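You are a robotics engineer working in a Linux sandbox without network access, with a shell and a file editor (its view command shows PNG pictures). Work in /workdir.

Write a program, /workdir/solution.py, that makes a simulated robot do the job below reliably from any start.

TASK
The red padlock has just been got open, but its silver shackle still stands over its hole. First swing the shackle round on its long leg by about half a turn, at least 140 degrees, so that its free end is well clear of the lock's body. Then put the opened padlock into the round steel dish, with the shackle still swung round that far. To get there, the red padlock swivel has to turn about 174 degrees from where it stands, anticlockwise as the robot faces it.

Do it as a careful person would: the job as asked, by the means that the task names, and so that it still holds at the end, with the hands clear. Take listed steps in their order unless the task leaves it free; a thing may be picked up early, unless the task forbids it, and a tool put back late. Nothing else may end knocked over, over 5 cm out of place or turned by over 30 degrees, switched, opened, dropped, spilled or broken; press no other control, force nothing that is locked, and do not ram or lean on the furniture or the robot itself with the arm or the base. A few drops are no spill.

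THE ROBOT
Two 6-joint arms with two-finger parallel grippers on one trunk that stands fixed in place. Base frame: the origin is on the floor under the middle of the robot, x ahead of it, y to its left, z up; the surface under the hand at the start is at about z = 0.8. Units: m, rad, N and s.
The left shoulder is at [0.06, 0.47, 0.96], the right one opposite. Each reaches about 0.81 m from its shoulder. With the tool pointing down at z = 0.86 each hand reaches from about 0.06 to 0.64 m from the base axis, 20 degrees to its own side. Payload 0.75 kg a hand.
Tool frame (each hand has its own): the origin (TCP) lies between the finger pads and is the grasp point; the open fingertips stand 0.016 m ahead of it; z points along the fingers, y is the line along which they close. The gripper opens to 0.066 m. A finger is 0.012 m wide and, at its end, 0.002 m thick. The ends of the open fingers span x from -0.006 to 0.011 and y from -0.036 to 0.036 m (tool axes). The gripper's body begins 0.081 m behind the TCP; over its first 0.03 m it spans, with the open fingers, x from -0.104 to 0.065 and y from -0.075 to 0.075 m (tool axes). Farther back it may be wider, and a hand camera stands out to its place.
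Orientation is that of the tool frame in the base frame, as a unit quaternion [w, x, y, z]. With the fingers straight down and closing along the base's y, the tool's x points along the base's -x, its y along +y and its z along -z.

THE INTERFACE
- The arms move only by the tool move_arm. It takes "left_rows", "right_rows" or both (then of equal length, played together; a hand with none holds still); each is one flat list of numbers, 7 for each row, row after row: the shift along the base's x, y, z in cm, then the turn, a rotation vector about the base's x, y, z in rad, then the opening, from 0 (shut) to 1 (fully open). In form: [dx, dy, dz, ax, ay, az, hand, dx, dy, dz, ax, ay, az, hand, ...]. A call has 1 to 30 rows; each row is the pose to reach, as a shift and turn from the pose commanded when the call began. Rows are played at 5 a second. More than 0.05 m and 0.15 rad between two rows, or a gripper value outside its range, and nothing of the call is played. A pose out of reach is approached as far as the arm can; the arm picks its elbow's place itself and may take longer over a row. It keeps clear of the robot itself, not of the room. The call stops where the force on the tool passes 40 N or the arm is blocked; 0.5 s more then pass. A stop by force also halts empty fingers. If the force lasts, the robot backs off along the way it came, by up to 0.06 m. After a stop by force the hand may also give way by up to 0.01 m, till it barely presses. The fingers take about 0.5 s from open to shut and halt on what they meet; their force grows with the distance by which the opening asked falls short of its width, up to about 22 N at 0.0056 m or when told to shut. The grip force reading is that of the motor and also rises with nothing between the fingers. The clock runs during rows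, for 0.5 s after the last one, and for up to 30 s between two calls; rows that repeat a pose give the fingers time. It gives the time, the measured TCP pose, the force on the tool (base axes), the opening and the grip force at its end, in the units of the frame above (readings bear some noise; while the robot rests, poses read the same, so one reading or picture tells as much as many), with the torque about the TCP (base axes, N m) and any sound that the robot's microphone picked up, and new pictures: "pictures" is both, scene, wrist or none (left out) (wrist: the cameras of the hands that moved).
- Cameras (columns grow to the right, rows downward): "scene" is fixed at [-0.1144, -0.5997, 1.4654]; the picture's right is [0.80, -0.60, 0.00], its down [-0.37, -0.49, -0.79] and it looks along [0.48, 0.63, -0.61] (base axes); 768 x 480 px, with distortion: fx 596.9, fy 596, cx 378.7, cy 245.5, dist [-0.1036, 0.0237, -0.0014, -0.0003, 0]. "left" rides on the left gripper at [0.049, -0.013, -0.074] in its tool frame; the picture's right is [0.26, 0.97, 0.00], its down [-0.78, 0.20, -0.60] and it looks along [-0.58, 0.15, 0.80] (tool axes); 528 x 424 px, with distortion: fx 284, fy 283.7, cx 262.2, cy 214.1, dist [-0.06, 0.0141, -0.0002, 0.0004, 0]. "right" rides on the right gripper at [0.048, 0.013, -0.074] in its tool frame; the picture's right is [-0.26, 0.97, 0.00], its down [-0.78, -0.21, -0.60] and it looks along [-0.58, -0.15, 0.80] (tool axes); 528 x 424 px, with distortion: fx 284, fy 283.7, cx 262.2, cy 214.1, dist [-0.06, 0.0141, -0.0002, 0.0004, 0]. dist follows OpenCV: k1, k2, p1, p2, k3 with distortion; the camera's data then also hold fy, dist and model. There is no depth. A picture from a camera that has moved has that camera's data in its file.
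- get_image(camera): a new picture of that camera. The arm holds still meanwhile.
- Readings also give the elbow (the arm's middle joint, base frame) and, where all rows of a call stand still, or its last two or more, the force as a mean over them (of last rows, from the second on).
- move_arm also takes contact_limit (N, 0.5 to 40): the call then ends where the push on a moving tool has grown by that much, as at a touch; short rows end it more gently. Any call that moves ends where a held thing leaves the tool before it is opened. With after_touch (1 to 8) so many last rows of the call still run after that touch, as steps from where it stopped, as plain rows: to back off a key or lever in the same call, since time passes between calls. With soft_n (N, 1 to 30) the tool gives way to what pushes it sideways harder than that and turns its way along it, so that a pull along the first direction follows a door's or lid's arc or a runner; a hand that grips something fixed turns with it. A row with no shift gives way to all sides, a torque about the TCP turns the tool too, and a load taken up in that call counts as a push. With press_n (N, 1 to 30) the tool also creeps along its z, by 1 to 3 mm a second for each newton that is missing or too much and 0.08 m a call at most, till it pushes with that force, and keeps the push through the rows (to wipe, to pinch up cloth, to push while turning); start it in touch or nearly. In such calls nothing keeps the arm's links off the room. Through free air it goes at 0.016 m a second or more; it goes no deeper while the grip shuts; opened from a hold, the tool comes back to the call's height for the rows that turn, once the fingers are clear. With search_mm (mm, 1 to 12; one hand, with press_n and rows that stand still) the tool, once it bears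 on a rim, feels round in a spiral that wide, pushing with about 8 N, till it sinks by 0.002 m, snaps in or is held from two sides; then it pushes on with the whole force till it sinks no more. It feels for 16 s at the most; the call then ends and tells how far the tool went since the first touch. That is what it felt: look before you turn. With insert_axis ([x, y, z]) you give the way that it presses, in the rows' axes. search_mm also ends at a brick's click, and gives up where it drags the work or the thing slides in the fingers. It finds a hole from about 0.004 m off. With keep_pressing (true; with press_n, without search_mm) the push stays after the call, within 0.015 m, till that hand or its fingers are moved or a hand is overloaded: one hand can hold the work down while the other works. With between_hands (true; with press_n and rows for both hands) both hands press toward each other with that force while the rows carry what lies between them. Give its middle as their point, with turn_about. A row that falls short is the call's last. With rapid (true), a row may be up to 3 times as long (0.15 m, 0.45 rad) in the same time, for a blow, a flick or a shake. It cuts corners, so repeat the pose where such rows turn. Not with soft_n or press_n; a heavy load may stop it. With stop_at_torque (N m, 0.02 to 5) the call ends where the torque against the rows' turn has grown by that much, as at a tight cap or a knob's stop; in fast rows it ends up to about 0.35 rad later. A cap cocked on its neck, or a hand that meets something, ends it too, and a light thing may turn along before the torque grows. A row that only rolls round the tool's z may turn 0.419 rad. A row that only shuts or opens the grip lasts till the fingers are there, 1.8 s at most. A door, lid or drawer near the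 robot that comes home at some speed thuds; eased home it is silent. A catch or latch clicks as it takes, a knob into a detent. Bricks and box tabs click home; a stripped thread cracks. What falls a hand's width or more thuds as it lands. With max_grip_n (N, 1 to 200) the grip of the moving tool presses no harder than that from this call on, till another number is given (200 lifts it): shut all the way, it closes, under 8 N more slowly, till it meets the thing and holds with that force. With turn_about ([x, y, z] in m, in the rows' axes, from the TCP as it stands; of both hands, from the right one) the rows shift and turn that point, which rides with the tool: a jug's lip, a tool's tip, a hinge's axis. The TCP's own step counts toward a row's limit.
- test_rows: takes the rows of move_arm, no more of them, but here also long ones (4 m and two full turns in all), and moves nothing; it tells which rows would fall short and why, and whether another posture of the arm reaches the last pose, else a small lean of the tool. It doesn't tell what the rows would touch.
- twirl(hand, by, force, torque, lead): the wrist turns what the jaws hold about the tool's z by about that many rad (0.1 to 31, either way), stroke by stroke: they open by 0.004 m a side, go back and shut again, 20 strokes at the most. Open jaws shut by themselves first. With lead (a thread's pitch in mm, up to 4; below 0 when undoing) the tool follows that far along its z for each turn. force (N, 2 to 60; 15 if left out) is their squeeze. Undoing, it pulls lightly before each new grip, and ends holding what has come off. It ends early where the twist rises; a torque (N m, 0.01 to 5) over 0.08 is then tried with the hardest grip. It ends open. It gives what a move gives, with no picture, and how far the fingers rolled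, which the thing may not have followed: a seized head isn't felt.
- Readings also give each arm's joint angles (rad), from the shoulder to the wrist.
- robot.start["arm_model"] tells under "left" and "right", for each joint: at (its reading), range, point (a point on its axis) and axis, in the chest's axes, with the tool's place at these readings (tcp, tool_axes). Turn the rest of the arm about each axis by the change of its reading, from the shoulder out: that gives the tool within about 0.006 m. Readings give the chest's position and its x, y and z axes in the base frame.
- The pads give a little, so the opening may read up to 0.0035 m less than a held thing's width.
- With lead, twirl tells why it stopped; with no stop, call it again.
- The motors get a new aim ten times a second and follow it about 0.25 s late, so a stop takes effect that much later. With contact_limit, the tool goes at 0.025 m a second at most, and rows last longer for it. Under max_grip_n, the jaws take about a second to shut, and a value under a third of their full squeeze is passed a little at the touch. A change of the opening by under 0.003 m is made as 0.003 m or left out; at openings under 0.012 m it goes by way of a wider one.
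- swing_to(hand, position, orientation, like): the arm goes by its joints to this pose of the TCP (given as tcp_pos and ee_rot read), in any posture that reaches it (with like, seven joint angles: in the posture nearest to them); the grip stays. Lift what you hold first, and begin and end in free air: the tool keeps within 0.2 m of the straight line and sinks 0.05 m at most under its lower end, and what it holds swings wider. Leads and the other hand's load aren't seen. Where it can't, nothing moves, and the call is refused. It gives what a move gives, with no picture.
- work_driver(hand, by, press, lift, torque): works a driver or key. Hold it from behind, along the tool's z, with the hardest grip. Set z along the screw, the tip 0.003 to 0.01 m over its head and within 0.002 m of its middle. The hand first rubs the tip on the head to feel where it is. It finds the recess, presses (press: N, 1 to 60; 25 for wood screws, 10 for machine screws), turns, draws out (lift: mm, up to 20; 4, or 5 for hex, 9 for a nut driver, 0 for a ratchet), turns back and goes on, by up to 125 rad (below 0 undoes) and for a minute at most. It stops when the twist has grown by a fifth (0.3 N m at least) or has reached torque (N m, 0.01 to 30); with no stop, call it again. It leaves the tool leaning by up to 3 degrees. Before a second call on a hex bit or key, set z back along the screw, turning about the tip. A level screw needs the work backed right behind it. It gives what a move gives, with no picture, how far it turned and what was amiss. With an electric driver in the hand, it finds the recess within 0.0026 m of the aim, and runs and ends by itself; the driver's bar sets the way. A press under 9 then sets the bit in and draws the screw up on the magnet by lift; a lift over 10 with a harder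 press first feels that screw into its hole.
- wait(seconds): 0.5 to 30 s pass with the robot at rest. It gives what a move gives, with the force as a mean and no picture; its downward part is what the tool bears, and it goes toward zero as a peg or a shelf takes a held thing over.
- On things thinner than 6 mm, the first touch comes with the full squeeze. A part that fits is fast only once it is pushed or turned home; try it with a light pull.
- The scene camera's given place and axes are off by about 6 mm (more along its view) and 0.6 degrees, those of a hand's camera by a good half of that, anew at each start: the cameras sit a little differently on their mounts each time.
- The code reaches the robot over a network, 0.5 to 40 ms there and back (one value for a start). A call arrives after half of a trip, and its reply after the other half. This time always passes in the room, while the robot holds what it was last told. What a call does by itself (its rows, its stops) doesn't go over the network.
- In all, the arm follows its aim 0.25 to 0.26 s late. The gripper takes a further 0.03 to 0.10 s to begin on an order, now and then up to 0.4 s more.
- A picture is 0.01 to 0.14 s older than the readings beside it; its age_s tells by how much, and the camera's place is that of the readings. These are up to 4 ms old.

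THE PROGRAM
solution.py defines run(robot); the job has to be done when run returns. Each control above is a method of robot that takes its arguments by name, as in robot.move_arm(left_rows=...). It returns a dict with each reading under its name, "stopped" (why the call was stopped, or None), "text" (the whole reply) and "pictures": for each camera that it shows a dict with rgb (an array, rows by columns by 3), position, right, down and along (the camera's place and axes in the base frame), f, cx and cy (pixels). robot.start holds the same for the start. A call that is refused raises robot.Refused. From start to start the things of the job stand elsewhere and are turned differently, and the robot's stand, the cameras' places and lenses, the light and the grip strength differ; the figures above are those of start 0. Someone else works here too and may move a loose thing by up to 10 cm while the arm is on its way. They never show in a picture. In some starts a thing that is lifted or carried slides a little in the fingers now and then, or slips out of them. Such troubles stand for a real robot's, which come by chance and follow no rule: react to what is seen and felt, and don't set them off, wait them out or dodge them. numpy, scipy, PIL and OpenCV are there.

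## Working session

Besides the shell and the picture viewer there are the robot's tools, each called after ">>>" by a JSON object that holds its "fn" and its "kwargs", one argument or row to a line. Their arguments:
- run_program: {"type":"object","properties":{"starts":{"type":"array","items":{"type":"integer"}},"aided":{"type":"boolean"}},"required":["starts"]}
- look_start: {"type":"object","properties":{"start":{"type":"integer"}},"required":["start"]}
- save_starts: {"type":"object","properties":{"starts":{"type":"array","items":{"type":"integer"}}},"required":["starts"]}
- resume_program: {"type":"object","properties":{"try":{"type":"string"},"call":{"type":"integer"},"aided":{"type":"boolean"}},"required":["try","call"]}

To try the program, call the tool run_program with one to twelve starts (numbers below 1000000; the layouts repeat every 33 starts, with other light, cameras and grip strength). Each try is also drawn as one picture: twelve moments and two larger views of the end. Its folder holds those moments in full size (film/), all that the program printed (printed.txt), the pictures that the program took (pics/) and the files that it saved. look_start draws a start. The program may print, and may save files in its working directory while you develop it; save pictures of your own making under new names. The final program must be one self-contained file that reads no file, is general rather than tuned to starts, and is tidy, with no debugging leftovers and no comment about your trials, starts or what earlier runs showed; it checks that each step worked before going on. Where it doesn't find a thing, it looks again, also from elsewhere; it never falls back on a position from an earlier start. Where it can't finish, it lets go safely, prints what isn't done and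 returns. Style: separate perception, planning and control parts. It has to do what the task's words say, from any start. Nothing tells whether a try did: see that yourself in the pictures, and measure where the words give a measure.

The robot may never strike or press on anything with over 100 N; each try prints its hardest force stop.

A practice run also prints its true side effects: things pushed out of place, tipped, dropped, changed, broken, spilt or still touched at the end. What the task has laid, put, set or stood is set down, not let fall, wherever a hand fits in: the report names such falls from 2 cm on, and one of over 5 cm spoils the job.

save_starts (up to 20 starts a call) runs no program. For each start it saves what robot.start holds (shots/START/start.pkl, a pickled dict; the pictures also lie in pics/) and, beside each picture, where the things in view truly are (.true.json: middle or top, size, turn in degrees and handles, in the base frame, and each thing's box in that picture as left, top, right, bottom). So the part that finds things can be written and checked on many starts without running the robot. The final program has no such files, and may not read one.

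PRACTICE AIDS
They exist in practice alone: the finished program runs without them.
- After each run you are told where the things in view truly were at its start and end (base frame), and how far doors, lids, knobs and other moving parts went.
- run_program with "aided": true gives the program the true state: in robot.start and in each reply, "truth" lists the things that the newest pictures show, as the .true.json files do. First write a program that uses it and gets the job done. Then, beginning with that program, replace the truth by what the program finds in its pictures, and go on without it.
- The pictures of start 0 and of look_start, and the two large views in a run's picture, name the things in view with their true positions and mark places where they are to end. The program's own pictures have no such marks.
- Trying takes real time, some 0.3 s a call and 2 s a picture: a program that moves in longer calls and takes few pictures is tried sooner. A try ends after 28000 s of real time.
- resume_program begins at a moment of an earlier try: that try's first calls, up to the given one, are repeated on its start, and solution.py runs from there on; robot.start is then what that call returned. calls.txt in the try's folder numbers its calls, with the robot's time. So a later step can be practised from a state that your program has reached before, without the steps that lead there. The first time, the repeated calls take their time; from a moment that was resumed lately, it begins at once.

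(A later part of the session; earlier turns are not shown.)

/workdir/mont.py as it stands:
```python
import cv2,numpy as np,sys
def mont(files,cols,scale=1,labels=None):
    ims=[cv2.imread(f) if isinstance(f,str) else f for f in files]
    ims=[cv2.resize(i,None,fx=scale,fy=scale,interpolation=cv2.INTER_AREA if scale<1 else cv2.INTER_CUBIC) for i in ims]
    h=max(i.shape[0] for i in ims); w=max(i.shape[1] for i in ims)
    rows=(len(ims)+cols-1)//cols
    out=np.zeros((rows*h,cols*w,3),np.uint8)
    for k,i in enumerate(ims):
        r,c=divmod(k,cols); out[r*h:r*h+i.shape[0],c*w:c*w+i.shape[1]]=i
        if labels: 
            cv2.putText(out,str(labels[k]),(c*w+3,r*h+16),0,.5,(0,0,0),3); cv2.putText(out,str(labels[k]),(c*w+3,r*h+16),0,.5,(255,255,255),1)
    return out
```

```bash
cd /workdir; ls; ls src runs; cat src/a_geometry.py
```

```text
col.py
ctl0.py
devtools.py
exp2.py
exp4.py
exp_lib.py
fingercal.py
id1.py
kin.py
mont.py
pics
runs
shots
solution.py
src
start0
summ.py
t1.py
t2.py
tips.py
v
vis0.py
runs:
003_start1
004_start1
005_start1
006_start1
007_start1
008_start5
009_start5
009_start9

src:
a_geometry.py
b_perception.py
"""Swing the red padlock's shackle round by half a turn and lay the lock in the steel dish.

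One hand holds the lock by its sides, a little above the bench, while the shut fingers of
the other push the shackle round its long leg. The lock is then laid in the dish; where the
holding hand can't do the next step, the lock is set down and taken again. Every step is
guided and checked by fitting a model of the lock to the hand cameras' pictures.

The lock's frame has its origin in the middle of the body, x towards the shackle and y
towards the hole of the short leg. The swing is the shackle's turn about x, from the hole.
"""
from collections import namedtuple
from itertools import product

import cv2
import numpy as np
from scipy.spatial.transform import Rotation

# ----------------------------------------------------------------------------------------
# Shapes and frames
# ----------------------------------------------------------------------------------------

DEG = np.pi / 180
BENCH_Z = 0.8

HALF_LENGTH, HALF_WIDTH, HALF_THICKNESS = 0.0165, 0.019, 0.0075
BODY_ROUNDNESS = 3.0  # exponent of the body's cross-section
LEG_Y = 0.0125  # the legs' distance from the lock's middle
ARCH_X = 0.0335  # where the legs pass into the arch
WIRE_RADIUS = 0.003
KEY_X, KEY_RADIUS = -0.028, 0.0105

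DISH_RADIUS, DISH_FLOOR_RADIUS, DISH_HEIGHT, DISH_FLOOR_HEIGHT = 0.073, 0.058, 0.042, 0.002

FULL_GAP = 0.066
FINGERTIP = np.array([0.003, 0.0, 0.016])  # middle of the fingertips, tool frame
FINGERTIP_HALF_WIDTH = 0.005
# Corners of a finger's outline as its hand's camera sees it; y counts from the pad.
FINGER_OUTLINE = np.array([[0.0120, 0.0193, -0.014], [0.0084, -0.0001, 0.016],
                           [-0.0021, -0.0001, 0.016], [-0.0124, 0.0026, -0.014]])


def turn(vector):
    return cv2.Rodrigues(np.array(vector, float))[0]


def turn_between(start, end):
    return Rotation.from_matrix(end @ start.T).as_rotvec()


def wrapped(angle):
    return (angle + np.pi) % (2 * np.pi) - np.pi


class Pose:
    """A place p and axes R. `a @ b` chains two poses, `a @ points` maps points."""

    def __init__(self, p=(0, 0, 0), R=np.eye(3)):
        self.p, self.R = np.array(p, float), np.array(R, float)

    def __matmul__(self, other):
        if isinstance(other, Pose):
            return Pose(self.p + self.R @ other.p, self.R @ other.R)
        return np.asarray(other) @ self.R.T + self.p

    def inverse(self):
        return Pose(-self.R.T @ self.p, self.R.T)

    def shifted(self, shift):
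        return Pose(self.p + shift, self.R)

    def raised(self, height):
        return self.shifted([0, 0, height])

    def backed(self, distance):
        return self.shifted(-distance * self.R[:, 2])

    def nudged(self, change):
        return Pose(self.p + change[:3], turn(change[3:6]) @ self.R)

    def towards(self, other, share):
        return self.nudged(share * np.r_[other.p - self.p, turn_between(self.R, other.R)])

    @property
    def heading(self):
        return np.arctan2(self.R[1, 0], self.R[0, 0])


TURNED_OVER = Pose(R=np.diag([1, -1, -1]))
END_FOR_END = Pose(R=np.diag([-1, -1, 1]))


def level(place, heading):
    return Pose(place, turn([0, 0, heading]))


def ring(count):
    angles = np.linspace(0, 2 * np.pi, count, endpoint=False)
    return np.c_[np.cos(angles), np.sin(angles), np.zeros(count)]


def body_section(x):
    unit = ring(40)[:, :2]
    section = np.sign(unit) * np.abs(unit) ** (2 / BODY_ROUNDNESS)
    return np.c_[np.full(len(unit), x), section * [HALF_WIDTH, HALF_THICKNESS]]


END_FACE = body_section(HALF_LENGTH)
BODY = np.vstack([END_FACE, body_section(-HALF_LENGTH)])
KEY = [KEY_X, 0, 0] + KEY_RADIUS * ring(12)


def round_long_leg(x, radius, angle):
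    return np.stack(np.broadcast_arrays(
        x, radius * np.cos(angle) - LEG_Y, radius * np.sin(angle)), -1)


def shackle(swing):
    """Points along the middle of the wire, from the long leg's root to the free end."""
    arch = np.linspace(0, np.pi, 12)
    leg = np.linspace(HALF_LENGTH + 0.005, ARCH_X, 5)[:-1]
    x = np.r_[leg, ARCH_X + LEG_Y * np.sin(arch), leg[::-1]]
    radius = LEG_Y * np.r_[np.zeros(4), 1 - np.cos(arch), np.full(4, 2)]
    return round_long_leg(x, radius, swing)
```

```bash
cd /workdir; cat src/b_perception.py; cat devtools.py; cat t2.py
```

```text
# ----------------------------------------------------------------------------------------
# Perception
# ----------------------------------------------------------------------------------------

# body and wire: the shares of the outline and of the shackle that the picture bears out.
Sighting = namedtuple('Sighting', 'pose swing body wire')


def camera_pose(picture):
    axes = np.array([picture['right'], picture['down'], picture['along']]).T
    return Pose(picture['position'], Rotation.from_matrix(axes).as_matrix())


class View:
    """A picture with its lens and the pose of its camera."""

    def __init__(self, picture, pose=None):
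        self.pose = pose or camera_pose(picture)
        self.focal = np.array([picture['f'], picture.get('fy', picture['f'])], float)
        self.centre = np.array([picture['cx'], picture['cy']], float)
        self.distortion = np.array(picture.get('dist', np.zeros(5)), float)
        self.rgb = cv2.GaussianBlur(np.asarray(picture['rgb'], np.float32), (0, 0), 0.6)
        self.size = np.array(self.rgb.shape[1::-1])

    def project(self, points):
        local = (points - self.pose.p) @ self.pose.R
        flat = np.clip(local[..., :2] / np.maximum(local[..., 2:], 1e-6), -3, 3)
        x, y = flat[..., 0], flat[..., 1]
        k1, k2, p1, p2, k3 = self.distortion
        r = x * x + y * y
        bent = np.stack([x * k + 2 * p1 * x * y + p2 * (r + 2 * x * x),
                         y * k + 2 * p2 * x * y + p1 * (r + 2 * y * y)], -1)
        return bent * self.focal + self.centre

    def ray(self, pixel):
        flat = ((pixel - self.centre) / self.focal).reshape(1, 1, 2)
        flat = cv2.undistortPoints(flat, np.eye(3), self.distortion).ravel()
        return self.pose.R @ np.r_[flat, 1]

    def pixels_per_metre(self, points):
        return self.focal[0] / np.maximum((points - self.pose.p) @ self.pose.R[:, 2], 0.01)

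    def shows(self, pixels, border=0):
        return ((pixels >= border) & (pixels <= self.size - 1 - border)).all(-1)

    def colours(self, pixels):
        grid = np.float32(pixels).reshape(-1, pixels.shape[-2], 2)
        found = cv2.remap(self.rgb, grid, None, cv2.INTER_LINEAR,
                          borderMode=cv2.BORDER_REPLICATE)
        return found.reshape(*pixels.shape[:-1], 3)

    def profiles(self, pixels, normals, offsets):
        """Colours along each pixel's normal."""
        return self.colours(pixels[:, None] + offsets[..., None] * normals[:, None])


def ramp(value, low, high):
    return np.clip((value - low) / (high - low), 0, 1)


def chroma(rgb):
    total = rgb.sum(-1) + 15
    return (rgb[..., 0] - rgb[..., 1]) / total, (rgb[..., 1] - rgb[..., 2]) / total


def redness(rgb):
    red, yellow = chroma(rgb)
    return ramp(np.minimum(red - 2.2 * yellow, red - 0.04), 0.01, 0.06) * (rgb[..., 0] > 20)


def woodness(rgb):
    red, yellow = chroma(rgb)
    return ramp(yellow, 0.07, 0.13) * ramp(red, 0.0, 0.04) * ramp(rgb[..., 0], 55, 80)


def steelness(rgb):
    return ramp(np.hypot(*chroma(rgb)), 0.14, 0.08) * ramp(rgb.max(-1), 55, 95)


def sideways(directions):
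    normals = np.c_[directions[:, 1], -directions[:, 0]]
    return normals / (np.linalg.norm(normals, axis=1, keepdims=True) + 1e-9)


def peak_middle(offsets, strength, width):
    """Per row: the middle of the highest peak."""
    offsets = np.broadcast_to(offsets, strength.shape)
    peak = np.take_along_axis(offsets, strength.argmax(1)[:, None], 1)
    weight = np.maximum(strength - 0.4 * strength.max(1, keepdims=True), 0)
    weight = weight * (np.abs(offsets - peak) <= width) + 1e-9
    return (weight * offsets).sum(1) / weight.sum(1)


def improve(state, spread, pixels_of, normals, misses, weights):
    """One Gauss-Newton step that moves model pixels along their normals by their misses."""
    pixels = pixels_of(state)
    slopes = np.array([((pixels_of(state + step) - pixels) * normals).sum(1) / 1e-5
                       for step in 1e-5 * np.eye(len(state))])
    stiffness = np.asarray(spread) ** -2.0
    return state + np.linalg.solve((slopes * weights) @ slopes.T + np.diag(stiffness),
                                   slopes @ (weights * misses) - stiffness * state)


def fit_mount(picture, mount, gap):
    """The hand camera's true pose in the tool frame, from the edges of the fingers.

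    Also gives the share of these edges that were found.
    """
    points, directions = [], []
    for side in (-1, 1):
        corners = (FINGER_OUTLINE + [0, gap / 2, 0]) * [1, side, 1]
        for start, end in zip(corners, corners[1:]):
            points.append(start + np.linspace(0.15, 0.85, 10)[:, None] * (end - start))
            directions.append(np.tile(side * (start - end), (10, 1)))
    points, directions = np.vstack(points), np.vstack(directions)
    view = View(picture, mount)

    def pixels_of(state):
        view.pose = mount.nudged(state)
        return view.project(points)

    def contrast(state):
        inner, outer = view.profiles(pixels_of(state), normals, np.array([-2.5, 2.5])).max(-1).T
        return (np.clip(outer - inner, 0, 40) * (inner < 90)).mean()

    normals = sideways(view.project(points + 0.01 * directions) - view.project(points))
    across, along = np.arange(-6, 7) / 1000, np.arange(-9, 10, 3) / 1000
    state = max((np.r_[mount.R @ shift, 0, 0, 0] for shift in product(across, across, along)),
                key=contrast)
    for reach in (5, 4, 3, 3):
        offsets = np.arange(-reach, reach + 0.1, 0.5)
        brightness = view.profiles(pixels_of(state), normals, offsets).max(-1)
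        rise = np.gradient(brightness, axis=1) * (brightness[:, :1] < 90)
        misses, found = peak_middle(offsets, rise, 2), rise.max(1) > 4
        weights = 2 * found / (1 + (3 * misses / reach) ** 2)
        state = improve(state, [0.003] * 6, pixels_of, normals, misses, weights)
    return mount.nudged(state), np.mean(found & (np.abs(misses) < 0.7))


def outline(view, pose, shape, count=70):
    """Points spread along a convex shape's outline, and the outward normals in the picture."""
    pixels = view.project(pose @ shape)
    hull = cv2.convexHull(np.float32(pixels), returnPoints=False)[:, 0]
    hull = np.r_[hull, hull[0]]
    edges = np.diff(pixels[hull], axis=0)
    way = np.r_[0, np.cumsum(np.linalg.norm(edges, axis=1) + 1e-6)]
    stops = (np.arange(count) + 0.5) / count * way[-1]
    edge = np.searchsorted(way, stops) - 1
    share = ((stops - way[edge]) / np.diff(way)[edge])[:, None]
    return shape[hull[edge]] * (1 - share) + shape[hull[edge + 1]] * share, sideways(edges[edge])


def red_edges(view, pixels, normals, reach):
    """Along each normal: where the red ends, whether it does, and the brightness beyond."""
    offsets = np.arange(-reach - 4, reach + 4.1, 0.5)
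    red = np.float32(redness(view.profiles(pixels, normals, offsets)))
    step = np.float32([[1] * 7 + [0] + [-1] * 7]) / 7
    fall, offsets = cv2.filter2D(red, -1, step)[:, 8:-8], offsets[8:-8]
    rough = offsets[(fall - 0.1 * np.abs(offsets) / reach).argmax(1)]
    colours = view.profiles(pixels, normals, rough[:, None] + np.arange(-4.5, 4.6, 0.5))
    outer = colours[:, -4:].mean(1)
    contrast = colours[:, :4].mean(1) - outer
    size = (contrast ** 2).sum(1) + 1e-6
    blend = ((colours[:, 3:-3] - outer[:, None]) * contrast[:, None]).sum(-1) / size[:, None]
    found = (fall.max(1) > 0.4) & (size > 15 ** 2) & view.shows(pixels, 5)
    return rough - 3.25 + 0.5 * np.clip(blend, 0, 1).sum(1), found, outer.max(1)


def hidden_by_body(view, pose, points):
    sight = pose.inverse() @ view.pose.p - points
    sight /= np.linalg.norm(sight, axis=1, keepdims=True)
    probes = points[:, None] + np.linspace(0.003, 0.06, 20)[:, None] * sight[:, None]
    x, y, z = np.abs(probes / [HALF_LENGTH, HALF_WIDTH, HALF_THICKNESS]).T
    return ((x < 1) & (y ** BODY_ROUNDNESS + z ** BODY_ROUNDNESS < 1)).any(0)


def appearance(rgb):
    red, yellow = chroma(rgb)
    return np.stack([rgb.mean(-1) / 130, 2 * red, 4.5 * yellow], -1)


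def wire_ridges(view, pose, swing, reach):
    """Across the shackle: where a stripe unlike both of its sides lies, and how clearly."""
    points = shackle(swing)
    pixels = view.project(pose @ points)
    normals = sideways(np.gradient(pixels, axis=0))
    radius = WIRE_RADIUS * view.pixels_per_metre(pose @ points)[:, None]
    count = int(np.ceil(4 * reach / radius.mean()))
    offsets = radius * np.arange(-count - 6, count + 7) / 4
    looks = appearance(view.profiles(pixels, normals, offsets))

    def beside(quarters):
        return looks[:, 6 + quarters:looks.shape[1] - 6 + quarters]

    unlike = [[np.linalg.norm(beside(core) - beside(flank), axis=-1) for core in range(-2, 3)]
              for flank in (-6, 6)]
    strength, offsets = np.min(unlike, 0).mean(0), offsets[:, 6:-6]
    seen = view.shows(pixels, 2) & ~hidden_by_body(view, pose, points)
    clarity = ramp(strength.max(1), 0.15, 0.6) * seen
    return pixels, normals, radius[:, 0], peak_middle(offsets, strength, radius), clarity


def wire_support(view, pose, swing):
    reach = 0.4 * WIRE_RADIUS * view.pixels_per_metre(pose.p)
    return wire_ridges(view, pose, swing, reach)[-1].mean()


def fit_lock(view, pose, swing, spread, reach=12):
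    """Fit the lock's pose to the body's outline, and to the shackle if a swing is given.

    spread: how far the place (base axes), the turn and the swing may be off.
    """
    state = np.zeros(7)

    def pixels_of(state):
        model = points if swing is None else np.vstack([points, shackle(swing + state[6])])
        return view.project(pose.nudged(state) @ model)

    for reach in np.round(np.maximum(reach * 0.6 ** np.arange(7), 2)):
        now = pose.nudged(state)
        points, normals = outline(view, now, BODY)
        misses, found, beyond = red_edges(view, view.project(now @ points), normals, reach)
        found &= beyond > 60  # a dark neighbour is a finger, which may hide the true edge
        body = np.mean(found & (np.abs(misses) < 1.2))
        noise = np.full(len(misses), 0.7)
        if swing is not None:
            _, across, radius, off, clarity = wire_ridges(view, now, swing + state[6], reach)
            normals, misses = np.vstack([normals, across]), np.r_[misses, off]
            found, noise = np.r_[found, clarity ** 2], np.r_[noise, 0.3 * radius + 0.5]
        weights = found / noise ** 2 / (1 + (misses / (noise + reach / 3)) ** 2)
        state = improve(state, spread, pixels_of, normals, misses, weights)
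    pose = pose.nudged(state)
    if swing is None:
        return Sighting(pose, None, body, 0.0)
    swing = wrapped(swing + state[6])
    return Sighting(pose, swing, body, wire_support(view, pose, swing))


def leg_support(view, pose):
    """Positive where the leg taken for the long one enters the body and the other doesn't."""
    if (pose.inverse() @ view.pose.p)[0] < HALF_LENGTH + 0.01:
        return 0.0
    roots = [[[HALF_LENGTH + x, leg + y, 0] for x in (0, 0.001) for y in (-0.001, 0, 0.001)]
             for leg in (-LEG_Y, LEG_Y)]
    long, short = view.colours(view.project(pose @ roots))[..., 2].mean(1)
    return 0.2 * np.clip((long - short) / (long + short + 20) * 2, -1, 1)


def key_support(view, pose):
    """How clearly a brass disc shows where the key's head should be."""
    middle = np.array([KEY_X, 0, 0])
    rim = (KEY - middle)[KEY[:, 0] < KEY_X + 0.003]
    pixels = view.project(pose @ (middle + np.array([0.75 * rim, 1.3 * rim])))
    head, around = appearance(view.colours(pixels))
    brass = ramp(np.median(head[:, 2]), 0.3, 0.6)
    return 0.25 * brass * ramp(np.linalg.norm(head - around, axis=1), 0.1, 0.5).mean()


def best_reading(view, poses, spread):
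    """Of some poses that suit the body, the one whose shackle and key show best."""
    def marks(pose):
        return leg_support(view, pose) + key_support(view, pose)

    guesses = []
    for pose in poses:
        support, swing = max((wire_support(view, pose, swing), swing)
                             for swing in np.arange(-180, 180, 8) * DEG)
        guesses.append((support + marks(pose), pose, swing))
    guesses.sort(key=lambda guess: -guess[0])
    fits = [fit_lock(view, pose, swing, spread, 4) for _, pose, swing in guesses[:4]]
    return max(fits, key=lambda fit: fit.body + fit.wire + marks(fit.pose))


def red_places(view):
    """Places on the bench that show a red patch of about the lock's size, likeliest first."""
    mask = cv2.morphologyEx(np.uint8(redness(view.rgb) > 0.5), cv2.MORPH_CLOSE, np.ones((3, 3)))
    _, _, boxes, middles = cv2.connectedComponentsWithStats(mask)
    places = []
    for area, middle in zip(boxes[1:, cv2.CC_STAT_AREA], middles[1:]):
        ray = view.ray(middle)
        if area < 30 or ray[2] > -0.2:
            continue
        place = view.pose.p + ray * (BENCH_Z + HALF_THICKNESS - view.pose.p[2]) / ray[2]
        size = area / cv2.contourArea(cv2.convexHull(np.float32(view.project(place + BODY))))
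        if 0.3 < size < 2.2 and 0.1 < place[0] < 0.85 and abs(place[1]) < 0.7:
            places.append((abs(np.log(size)), place))
    return [place for _, place in sorted(places, key=lambda item: item[0])]


LYING_SPREAD = [0.02, 0.02, 0.01, 0.08, 0.08, 0.3, 0.3]


def find_lying_lock(view):
    """The lock on the bench or in the dish, lying any way round, or None."""
    for place in red_places(view)[:2]:
        fits = [fit_lock(view, level(place, heading), None, LYING_SPREAD)
                for heading in np.arange(0, 180, 30) * DEG]
        first = max(fits, key=lambda fit: fit.body)
        across = [fit for fit in fits if abs(fit.pose.R[:, 0] @ first.pose.R[:, 0]) < 0.7]
        bodies = [first] + sorted(across, key=lambda fit: -fit.body)[:1]
        poses = [fit.pose @ end @ face for fit in bodies
                 for end in (Pose(), END_FOR_END) for face in (Pose(), TURNED_OVER)]
        lock = best_reading(view, poses, LYING_SPREAD)
        if lock.body > 0.35 and lock.wire > 0.35:
            return lock
    return None


def follow_lying_lock(view, lock):
    """The lock at or close to where it was last seen, or None."""
    found = fit_lock(view, lock.pose, lock.swing, LYING_SPREAD, 25)
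    if found.body > 0.45 and found.wire > 0.45:
        return found
    return find_lying_lock(view)


def find_held_lock(view, last):
    """The lock between the fingers, for a view in the tool frame, or None."""
    spread = [0.005, 0.001, 0.005, 0.05, 0.2, 0.02, 0.3]
    starts = [last.pose.nudged(np.array([0, -last.pose.p[1], 0, 0, pitch * DEG, 0]))
              for pitch in (0, -15, 15, -35, 35)]
    fits = [fit_lock(view, start, None, spread, 16) for start in starts]
    best = max(fit.body for fit in fits)
    pose = next(fit.pose for fit in fits if fit.body >= best - 0.03)
    lock = best_reading(view, [pose, pose @ TURNED_OVER], spread)
    return lock if lock.body > 0.25 else None


def find_end_face(view, lock):
    """The pose of a lock that the other hand holds, from its red end face, or None."""
    points, normals = outline(view, lock.pose, END_FACE)

    def pixels_of(state):
        return view.project(lock.pose.nudged(state) @ points)

    def contrast(state):
        red = redness(view.profiles(pixels_of(state), normals, np.array([-6, -2, 2, 6])))
        return (red @ [1, 1, -1, -1]).mean()

    across, along = np.arange(-24, 25, 1.5) / 1000, np.arange(-16, 17, 8) / 1000
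    state = max((np.r_[lock.pose.R @ shift, 0, 0, 0] for shift in product(along, across, across)),
                key=contrast)
    for reach in (5, 4, 3, 2, 2):
        pixels = pixels_of(state)
        misses, found, _ = red_edges(view, pixels, normals, reach)
        wire = lock.pose.nudged(state) @ shackle(lock.swing)
        apart = np.linalg.norm(pixels[:, None] - view.project(wire), axis=-1)
        found &= (apart > 1.3 * WIRE_RADIUS * view.pixels_per_metre(wire)).all(1)
        weights = found / (1 + (2 * misses / reach) ** 2)
        state = improve(state, [0.008] * 3 + [0.03] * 3, pixels_of, normals, misses, weights)
    return lock.pose.nudged(state) if np.mean(found & (np.abs(misses) < 1.5)) > 0.25 else None


def fit_rim(view, middle):
    """The dish's middle from where steel gives way to wood, and the share of rim seen."""
    circle, state = ring(72), np.zeros(3)

    def pixels_of(state):
        return view.project(middle + state + DISH_RADIUS * circle)

    scale = view.pixels_per_metre(middle)
    for reach in np.maximum(scale * np.array([0.016, 0.01, 0.005, 0.003]), 2):
        pixels = pixels_of(state)
        normals = sideways(np.roll(pixels, 1, 0) - np.roll(pixels, -1, 0))
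        offsets = np.arange(-reach - 4, reach + 4.1)
        colours = view.profiles(pixels, normals, offsets)
        strength = steelness(colours)[:, :-8] * woodness(colours)[:, 8:]
        misses = peak_middle(offsets[4:-4], strength, 6)
        found = (strength.max(1) > 0.4) & view.shows(pixels, 5)
        weights = found / (1 + (3 * misses / reach) ** 2) / 4
        state = improve(state, [0.03, 0.03, 0.004], pixels_of, normals, misses, weights)
    return middle + state, np.mean(found & (np.abs(misses) < max(1.5, 0.0015 * scale)))


def find_dish(view):
    """The middle of the dish's floor, or None."""
    cell, rim_z = 0.004, BENCH_Z + DISH_HEIGHT
    x, y = np.meshgrid(np.arange(0.05, 0.8, cell), np.arange(-0.7, 0.7, cell), indexing='ij')
    points = np.stack([x, y, np.full_like(x, rim_z)], -1)
    pixels = view.project(points)
    colours, shown = view.colours(pixels), view.shows(pixels)
    steel, wood = np.float32(steelness(colours) * shown), np.float32(woodness(colours) * shown)
    steps = np.arange(-24, 25) * cell
    radius = np.hypot(steps, steps[:, None]) / DISH_RADIUS
    disc, band = np.float32(radius < 0.92), np.float32((radius > 1.08) & (radius < 1.3))
    inside = cv2.filter2D(steel - wood, -1, disc / disc.sum())
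    around = cv2.filter2D(wood, -1, band / band.sum())
    score, fits = np.maximum(inside, 0) * around, []
    for _ in range(3):
        best = points.reshape(-1, 3)[score.argmax()]
        if score.max() < 0.03:
            break
        fits.append(fit_rim(view, best))
        score[np.linalg.norm(points - best, axis=-1) < 0.04] = 0
    middle, share = max(fits, key=lambda fit: fit[1], default=(None, 0))
    return np.r_[middle[:2], BENCH_Z + DISH_FLOOR_HEIGHT] if share > 0.27 else None


def bare_share(views, place, radius):
    """The share of a round patch of the bench that some view shows as bare wood."""
    points = [place[0], place[1], BENCH_Z] + np.vstack([radius * ring(20), radius / 2 * ring(10)])
    bare = np.zeros(len(points))
    for view in views:
        pixels = view.project(points)
        bare = np.maximum(bare, woodness(view.colours(pixels)) * view.shows(pixels))
    return bare.mean()


import types,glob,pickle,json,numpy as np,cv2,time
np.set_printoptions(precision=4,suppress=True,linewidth=170)
S=types.ModuleType('S')
exec(compile(''.join(open(f).read() for f in sorted(glob.glob('src/[a-e]_*.py'))),'solution_src','exec'),S.__dict__)
from mont import mont
def tool_pose(r,h):
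    q=r[h+'_ee_rot']; return S.Pose(r[h+'_tcp_pos'],S.Rotation.from_quat([*q[1:],q[0]]).as_matrix())
def draw(v,pose,phi,size=300,shape=None,half=None):
    X,_=S.outline(v,pose,S.BODY if shape is None else shape); c=v.project(pose@np.array([.012,0,0])); im=(255*(v.rgb[...,::-1]/255)**.7).astype(np.uint8)
    half=half or .06*v.pixels_per_metre(pose.p); scale=size/2/half
    A=np.array([[scale,0,scale*(half-c[0])],[0,scale,scale*(half-c[1])]]); im=cv2.warpAffine(im,A,(size,size),flags=cv2.INTER_CUBIC)
    for P,col in((X,(255,255,0)),(S.shackle(phi or 0),(0,0,255)),(S.shackle(phi or 0)[:1],(0,255,0)),(S.KEY,(255,0,255))):
        for u in v.project(pose@P): cv2.circle(im,tuple(int(round(t)) for t in A@np.r_[u,1]),3 if len(P)==1 else 1,col,-1)
    return im
def start(s): return pickle.load(open(f'shots/{s}/start.pkl','rb'))
def true(s,name):
    for c in['scene','left','right']:
        for t in json.load(open(f'shots/{s}/pics/000_{c}.true.json'))['things']:
            if t['name']==name: return t
from devtools import *
for s in range(33):
    d=start(s); L=np.array(true(s,'red padlock')['centre']); D=np.array(true(s,'steel parts dish')['centre']); o=f'{s:2d}'
    for c in['scene','left','right']:
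        pose=None
        if c!='scene':
            m,q=S.fit_mount(d['pictures'][c],tool_pose(d,c).inverse()@S.camera_pose(d['pictures'][c]),d[c+'_finger_gap']); pose=tool_pose(d,c)@m; o+=' m%.2f'%q
        v=S.View(d['pictures'][c],pose); P=S.red_places(v); f=lambda p,T:'(%3.0f %3.0f)'%tuple((p-T)[:2]*1000)
        di=S.find_dish(v); o+=' L'+(''.join(f(p,L) for p in P) or '    -    ')+' D'+('    -    ' if di is None else f(di,D))
        if c!='right':
            k=S.find_lying_lock(v); o+=' '+('       -          ' if k is None else 'y%4.0f p%4.0f%s %.1f %.1f'%(S.wrapped(k.pose.heading-np.pi)/S.DEG,k.swing/S.DEG,'ud'[int(k.pose.R[2,2]<0)],k.body,k.wire))
        o+='|'
    print(o)
```

```bash
cd /workdir; cat ctl0.py; cat exp2.py; cat exp_lib.py
```

```text
class Chain:
    def __init__(s,start,h):
        m=start['arm_model'][h]; s.use=[i for i,a in enumerate(m['axis']) if np.linalg.norm(a)>.5]
        c=np.array(start['chest position']); s.at=np.array(m['at'])[s.use]; s.rng=np.array(m['range'])[s.use]; s.pt=np.array(m['point'])[s.use]+c
        s.ax=np.array(m['axis'])[s.use]; s.ax/=np.linalg.norm(s.ax,axis=1)[:,None]
        s.tool=Pose(np.array(m['tcp'])+c,Rot.from_matrix(np.array(m['tool_axes']).T).as_matrix())
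    def fk(s,q,jac=False):
        R=np.eye(3);t=np.zeros(3);A=[];P=[]
        for a,p,d in zip(s.ax,s.pt,q-s.at):
            A.append(R@a);P.append(R@p+t); Q=turn(a*d); t=t+R@(p-Q@p); R=R@Q
        T=Pose(t,R)@s.tool
        return (T,np.c_[np.cross(A,T.p-np.array(P)),.2*np.array(A)].T) if jac else T
    def ik(s,T,q):
        for _ in range(60):
            N,J=s.fk(q,True); e=np.r_[T.p-N.p,.2*cv2.Rodrigues(T.R@N.R.T)[0][:,0]]
            if np.linalg.norm(e)<5e-5: return q
            d=J.T@np.linalg.solve(J@J.T+2e-5*np.eye(6),e); q=np.clip(q+d*min(1,.3/np.abs(d).max()),s.rng[:,0],s.rng[:,1])
        return None
def between(A,B,t): return Pose(A.p+t*(B.p-A.p),turn(t*rotvec(B.R@A.R.T))@A.R)
class Hand:
    def __init__(s,bot,h):
        s.bot=bot; s.h=h; st=bot.last; s.chain=Chain(st,h); s.aim=s.q.copy(); s.grip=1.
        s.x=np.c_[np.zeros(6),[.003,.016,.011,.004,.004,.004]]; s.P=np.array([np.diag([.006,.5*w])**2 for w in s.x[:,1]])
        m=s.pose.inv()@given_pose(st['pictures'][h]); s.mount,x,q=calibrate(st['pictures'][h],m,s.gap)
    pose=property(lambda s:tool_pose(s.bot.last,s.h))
    q=property(lambda s:np.array(s.bot.last[s.h+'_joint angles'])[s.chain.use])
    gap=property(lambda s:s.bot.last[s.h+'_finger_gap'])
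    def follow(s,path,grip=None,hold=1,tag='',**k):
        if grip is not None: s.grip=grip
        q0=q=s.q; aim=s.aim.copy(); base=s.chain.fk(aim); off=s.chain.fk(q0).p-s.pose.p; rows=[]; way=np.zeros(6); run=np.zeros(6)
        for T in path:
            n=s.chain.ik(Pose(T.p+off,T.R),q); d=n-q; mv=np.abs(d)>.0015; sg=np.sign(d)
            run=np.where(mv,np.where(sg==way,run,0)+np.abs(d),run); way=np.where(mv,sg,way)
            aim=np.where(mv,n-s.x[:,0]+sg*s.x[:,1],aim); q=np.where(mv,n,q); C=s.chain.fk(aim)
            rows.append([*(100*(C.p-base.p)),*rotvec(C.R@base.R.T),s.grip])
        rows+=rows[-1:]*hold
        r=s.bot.r.move_arm(**{s.h+'_rows':[float(x) for row in rows for x in row]},**k); s.bot.note(tag,r)
        q1=s.q
        if r['stopped']: s.aim=q1.copy(); s.P[:,0,0]+=.005**2
        else:
            s.aim=aim; e=q1-aim; size=np.linalg.norm(q1-q0)
            for j in range(6):
                s.P[j]+=np.diag([.0005**2+(.012*size)**2,.0003**2+(.006*size)**2])
                lo,hi=s.x[j,0]-s.x[j,1],s.x[j,0]+s.x[j,1]; w=way[j] if (run[j]>.02 or (q1[j]-q0[j])*way[j]>.0015) else 1 if e[j]<lo else -1 if e[j]>hi else 0
                if w:
                    H=np.array([1,-w]); K=s.P[j]@H/(H@s.P[j]@H+.0012**2); s.x[j]+=K*(e[j]-H@s.x[j]); s.P[j]-=np.outer(K,H@s.P[j]); s.x[j,1]=max(s.x[j,1],.001)
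        T=path[-1]; N=s.pose
        print(tag,s.h,'t',r['t'],'p',N.p,'err',((N.p-T.p)*1000).round(1),np.degrees(rotvec(N.R@T.R.T)).round(1),'F',r[s.h+'_ft_force'],'gap',s.gap,r['stopped'] or '')
        return r
    def go(s,T,step=.02,**k):
        A=s.pose; n=int(min(24,max(1,np.ceil(max(np.linalg.norm(T.p-A.p)/step,np.linalg.norm(rotvec(T.R@A.R.T))/.1)))))
        return s.follow([between(A,T,(i+1)/n) for i in range(n)],**k)
    def squeeze(s,grip,tag='',**k):
        s.grip=grip; r=s.bot.r.move_arm(**{s.h+'_rows':[0,0,0,0,0,0,grip]*5},**k); s.bot.note(tag,r); print(tag,s.h,'p',s.pose.p,'gap',s.gap,r[s.h+'_gripper_force']); return r
    def see(s,guess,phi=0,**k):
        tool=s.pose; v=View(s.bot.last['pictures'][s.h],tool@s.mount)
        p,phi,i=fit(v,guess,phi,[.02]*3+[.1]*3+[.5],**k); rel=tool.inv()@p
        print('   fit',p.p,'phi %.1f b %.2f w %.2f'%(np.degrees(phi),i['body'],i['wire']),'in tool',(rel.p*1000).round(1),rel.R[:,0].round(2),rel.R[:,1].round(2))
        return p
def frame(az,tilt): return rot([0,0,1],az)@rot([0,1,0],-tilt)@DOWN
def run(robot):
    b=Bot(robot)
    try: go(b,robot)
    finally: b.save()
def show(r):
    for t in tr(r):
        if t['name'].startswith('red') and 'key' not in t['name']: print('    ',t['centre'],t.get('yaw'),t.get('tilt'),t.get('now'))
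def up(T,z): return Pose(T.p+[0,0,z],T.R)
def pick(H,L,tilt,sgn):
    G=Pose([-.002,0,0],rot([0,0,1],180 if sgn>0 else 0)@frame(0,tilt))
    G.p=G.p-G.R@[.002,0,.016]+[0,0,-.0075+.005*np.sin(np.radians(abs(tilt)))]
    for dz in [0.07,0.025,0.022]:
        T=L@G; H.go(Pose(T.p-T.R[:,2]*dz,T.R),grip=1,tag='app',pictures='wrist'); L=H.see(L)
    for k in range(2):
        H.go(L@G,tag='down',step=.008,pictures='wrist'); L=H.see(L,reaches=(5,3,2))
    T=H.pose; H.squeeze(0,tag='close',pictures='wrist'); L=H.see(L,reaches=(10,5,3,2)); rel=H.pose.inv()@L
    H.go(up(T,.025),tag='lift',step=.008,pictures='wrist'); L=H.see(H.pose@rel,reaches=(10,5,3,2))
    return T,H.pose.inv()@L

def go(b,robot):
    l,r=Hand(b,'left'),Hand(b,'right')
    t=truth(robot.start,'red padlock'); c=np.array(t['centre'])
    r.go(Pose([0.36,-0.22,1.02],frame(90,45)),tag='away',grip=0)
    T,rel=pick(l,flat(c,np.radians(t['yaw']-90)),15,1)
    if l.gap<.03: return
    L=Pose([.39,.06,.855],rot([0,0,1],-90)@rot([0,1,0],-40))
    show(l.go(L@rel.inv(),tag='turn',pictures='both')); L=l.see(l.pose@rel,reaches=(10,5,3,2)); rel=l.pose.inv()@L
    R=L.R@np.array([[0,0,-1],[0,-1,0],[-1,0,0.]])
    def P(x,deg,rad=.024):
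        a=np.radians(deg); return Pose(L@np.array([x,-.0125+rad*np.cos(a),rad*np.sin(a)])-R@[.002,0,.016],R)
    r.go(P(.09,-65),tag='papp',pictures='both'); r.go(P(.075,-65),tag='papp',pictures='both')
    r.follow([P(.075,a) for a in range(-50,146,15)],tag='reh',pictures='wrist'); r.follow([P(.075,a) for a in range(130,-66,-15)],tag='reh',pictures='wrist')
    L2=r.see(L,dark_ok=True,reaches=(20,14,8,5,3))
    r.go(P(.032,-65),tag='in',step=.008,pictures='both'); b.pic('left')
    for a0 in [-65,-20,25,70,115]:
        show(r.follow([P(.032,a0+d) for d in range(5,46 if a0<100 else 31,5)],tag='push',pictures='both')); b.pic('left')
    r.go(P(.075,145),tag='out',pictures='both'); b.pic('left')
    print(l.x*1000,r.x*1000)
import numpy as np, pickle
from scipy.spatial.transform import Rotation as Rot
np.set_printoptions(precision=4,suppress=True,linewidth=160)
class Bot:
    def __init__(s,robot):
        s.r=robot; s.last=robot.start; s.log=[]
    def pose(s,h):
        q=s.last[h+'_ee_rot']; return np.array(s.last[h+'_tcp_pos']),Rot.from_quat([q[1],q[2],q[3],q[0]]).as_matrix()
    def note(s,tag,r):
        s.last=r; s.log.append((tag,r))
    def move(s,h,p,R,g,tag='',step=0.03,hold=1,**k):
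        p0,R0=s.pose(h); d=np.array(p)-p0; w=Rot.from_matrix(R@R0.T).as_rotvec()
        n=int(min(30-hold,max(1,np.ceil(max(np.linalg.norm(d)/step,np.linalg.norm(w)/0.12)))))
        rows=[]
        for i in list(range(1,n+1))+[n]*hold: rows+=list(d*100*i/n)+list(w*i/n)+[g]
        r=s.r.move_arm(**{h+'_rows':[float(x) for x in rows]},**k); s.note(tag,r)
        p1,R1=s.pose(h)
        print(tag,h,'t',r['t'],'p',p1,'err mm',(p1-p)*1000,'rot err deg',np.degrees(Rot.from_matrix(R1@R.T).as_rotvec()).round(1),'F',r[h+'_ft_force'],'gap',r[h+'_finger_gap'],r[h+'_gripper_force'],r['stopped'])
        return r
    def pic(s,c,tag=''):
        r=s.r.get_image(camera=c); s.log.append((tag+' pic '+c,r)); return r
    def save(s):
        pickle.dump(s.log,open('log.pkl','wb'))
DOWN=np.diag([-1.,1,-1])
def rot(v,deg): 
    v=np.array(v,float); return Rot.from_rotvec(v/np.linalg.norm(v)*np.radians(deg)).as_matrix()
def truth(r,name): return [t for t in tr(r) if t['name']==name][0]
def tr(r):
    t=r['truth']
    return t['things'] if isinstance(t,dict) and 'things' in t else t
```

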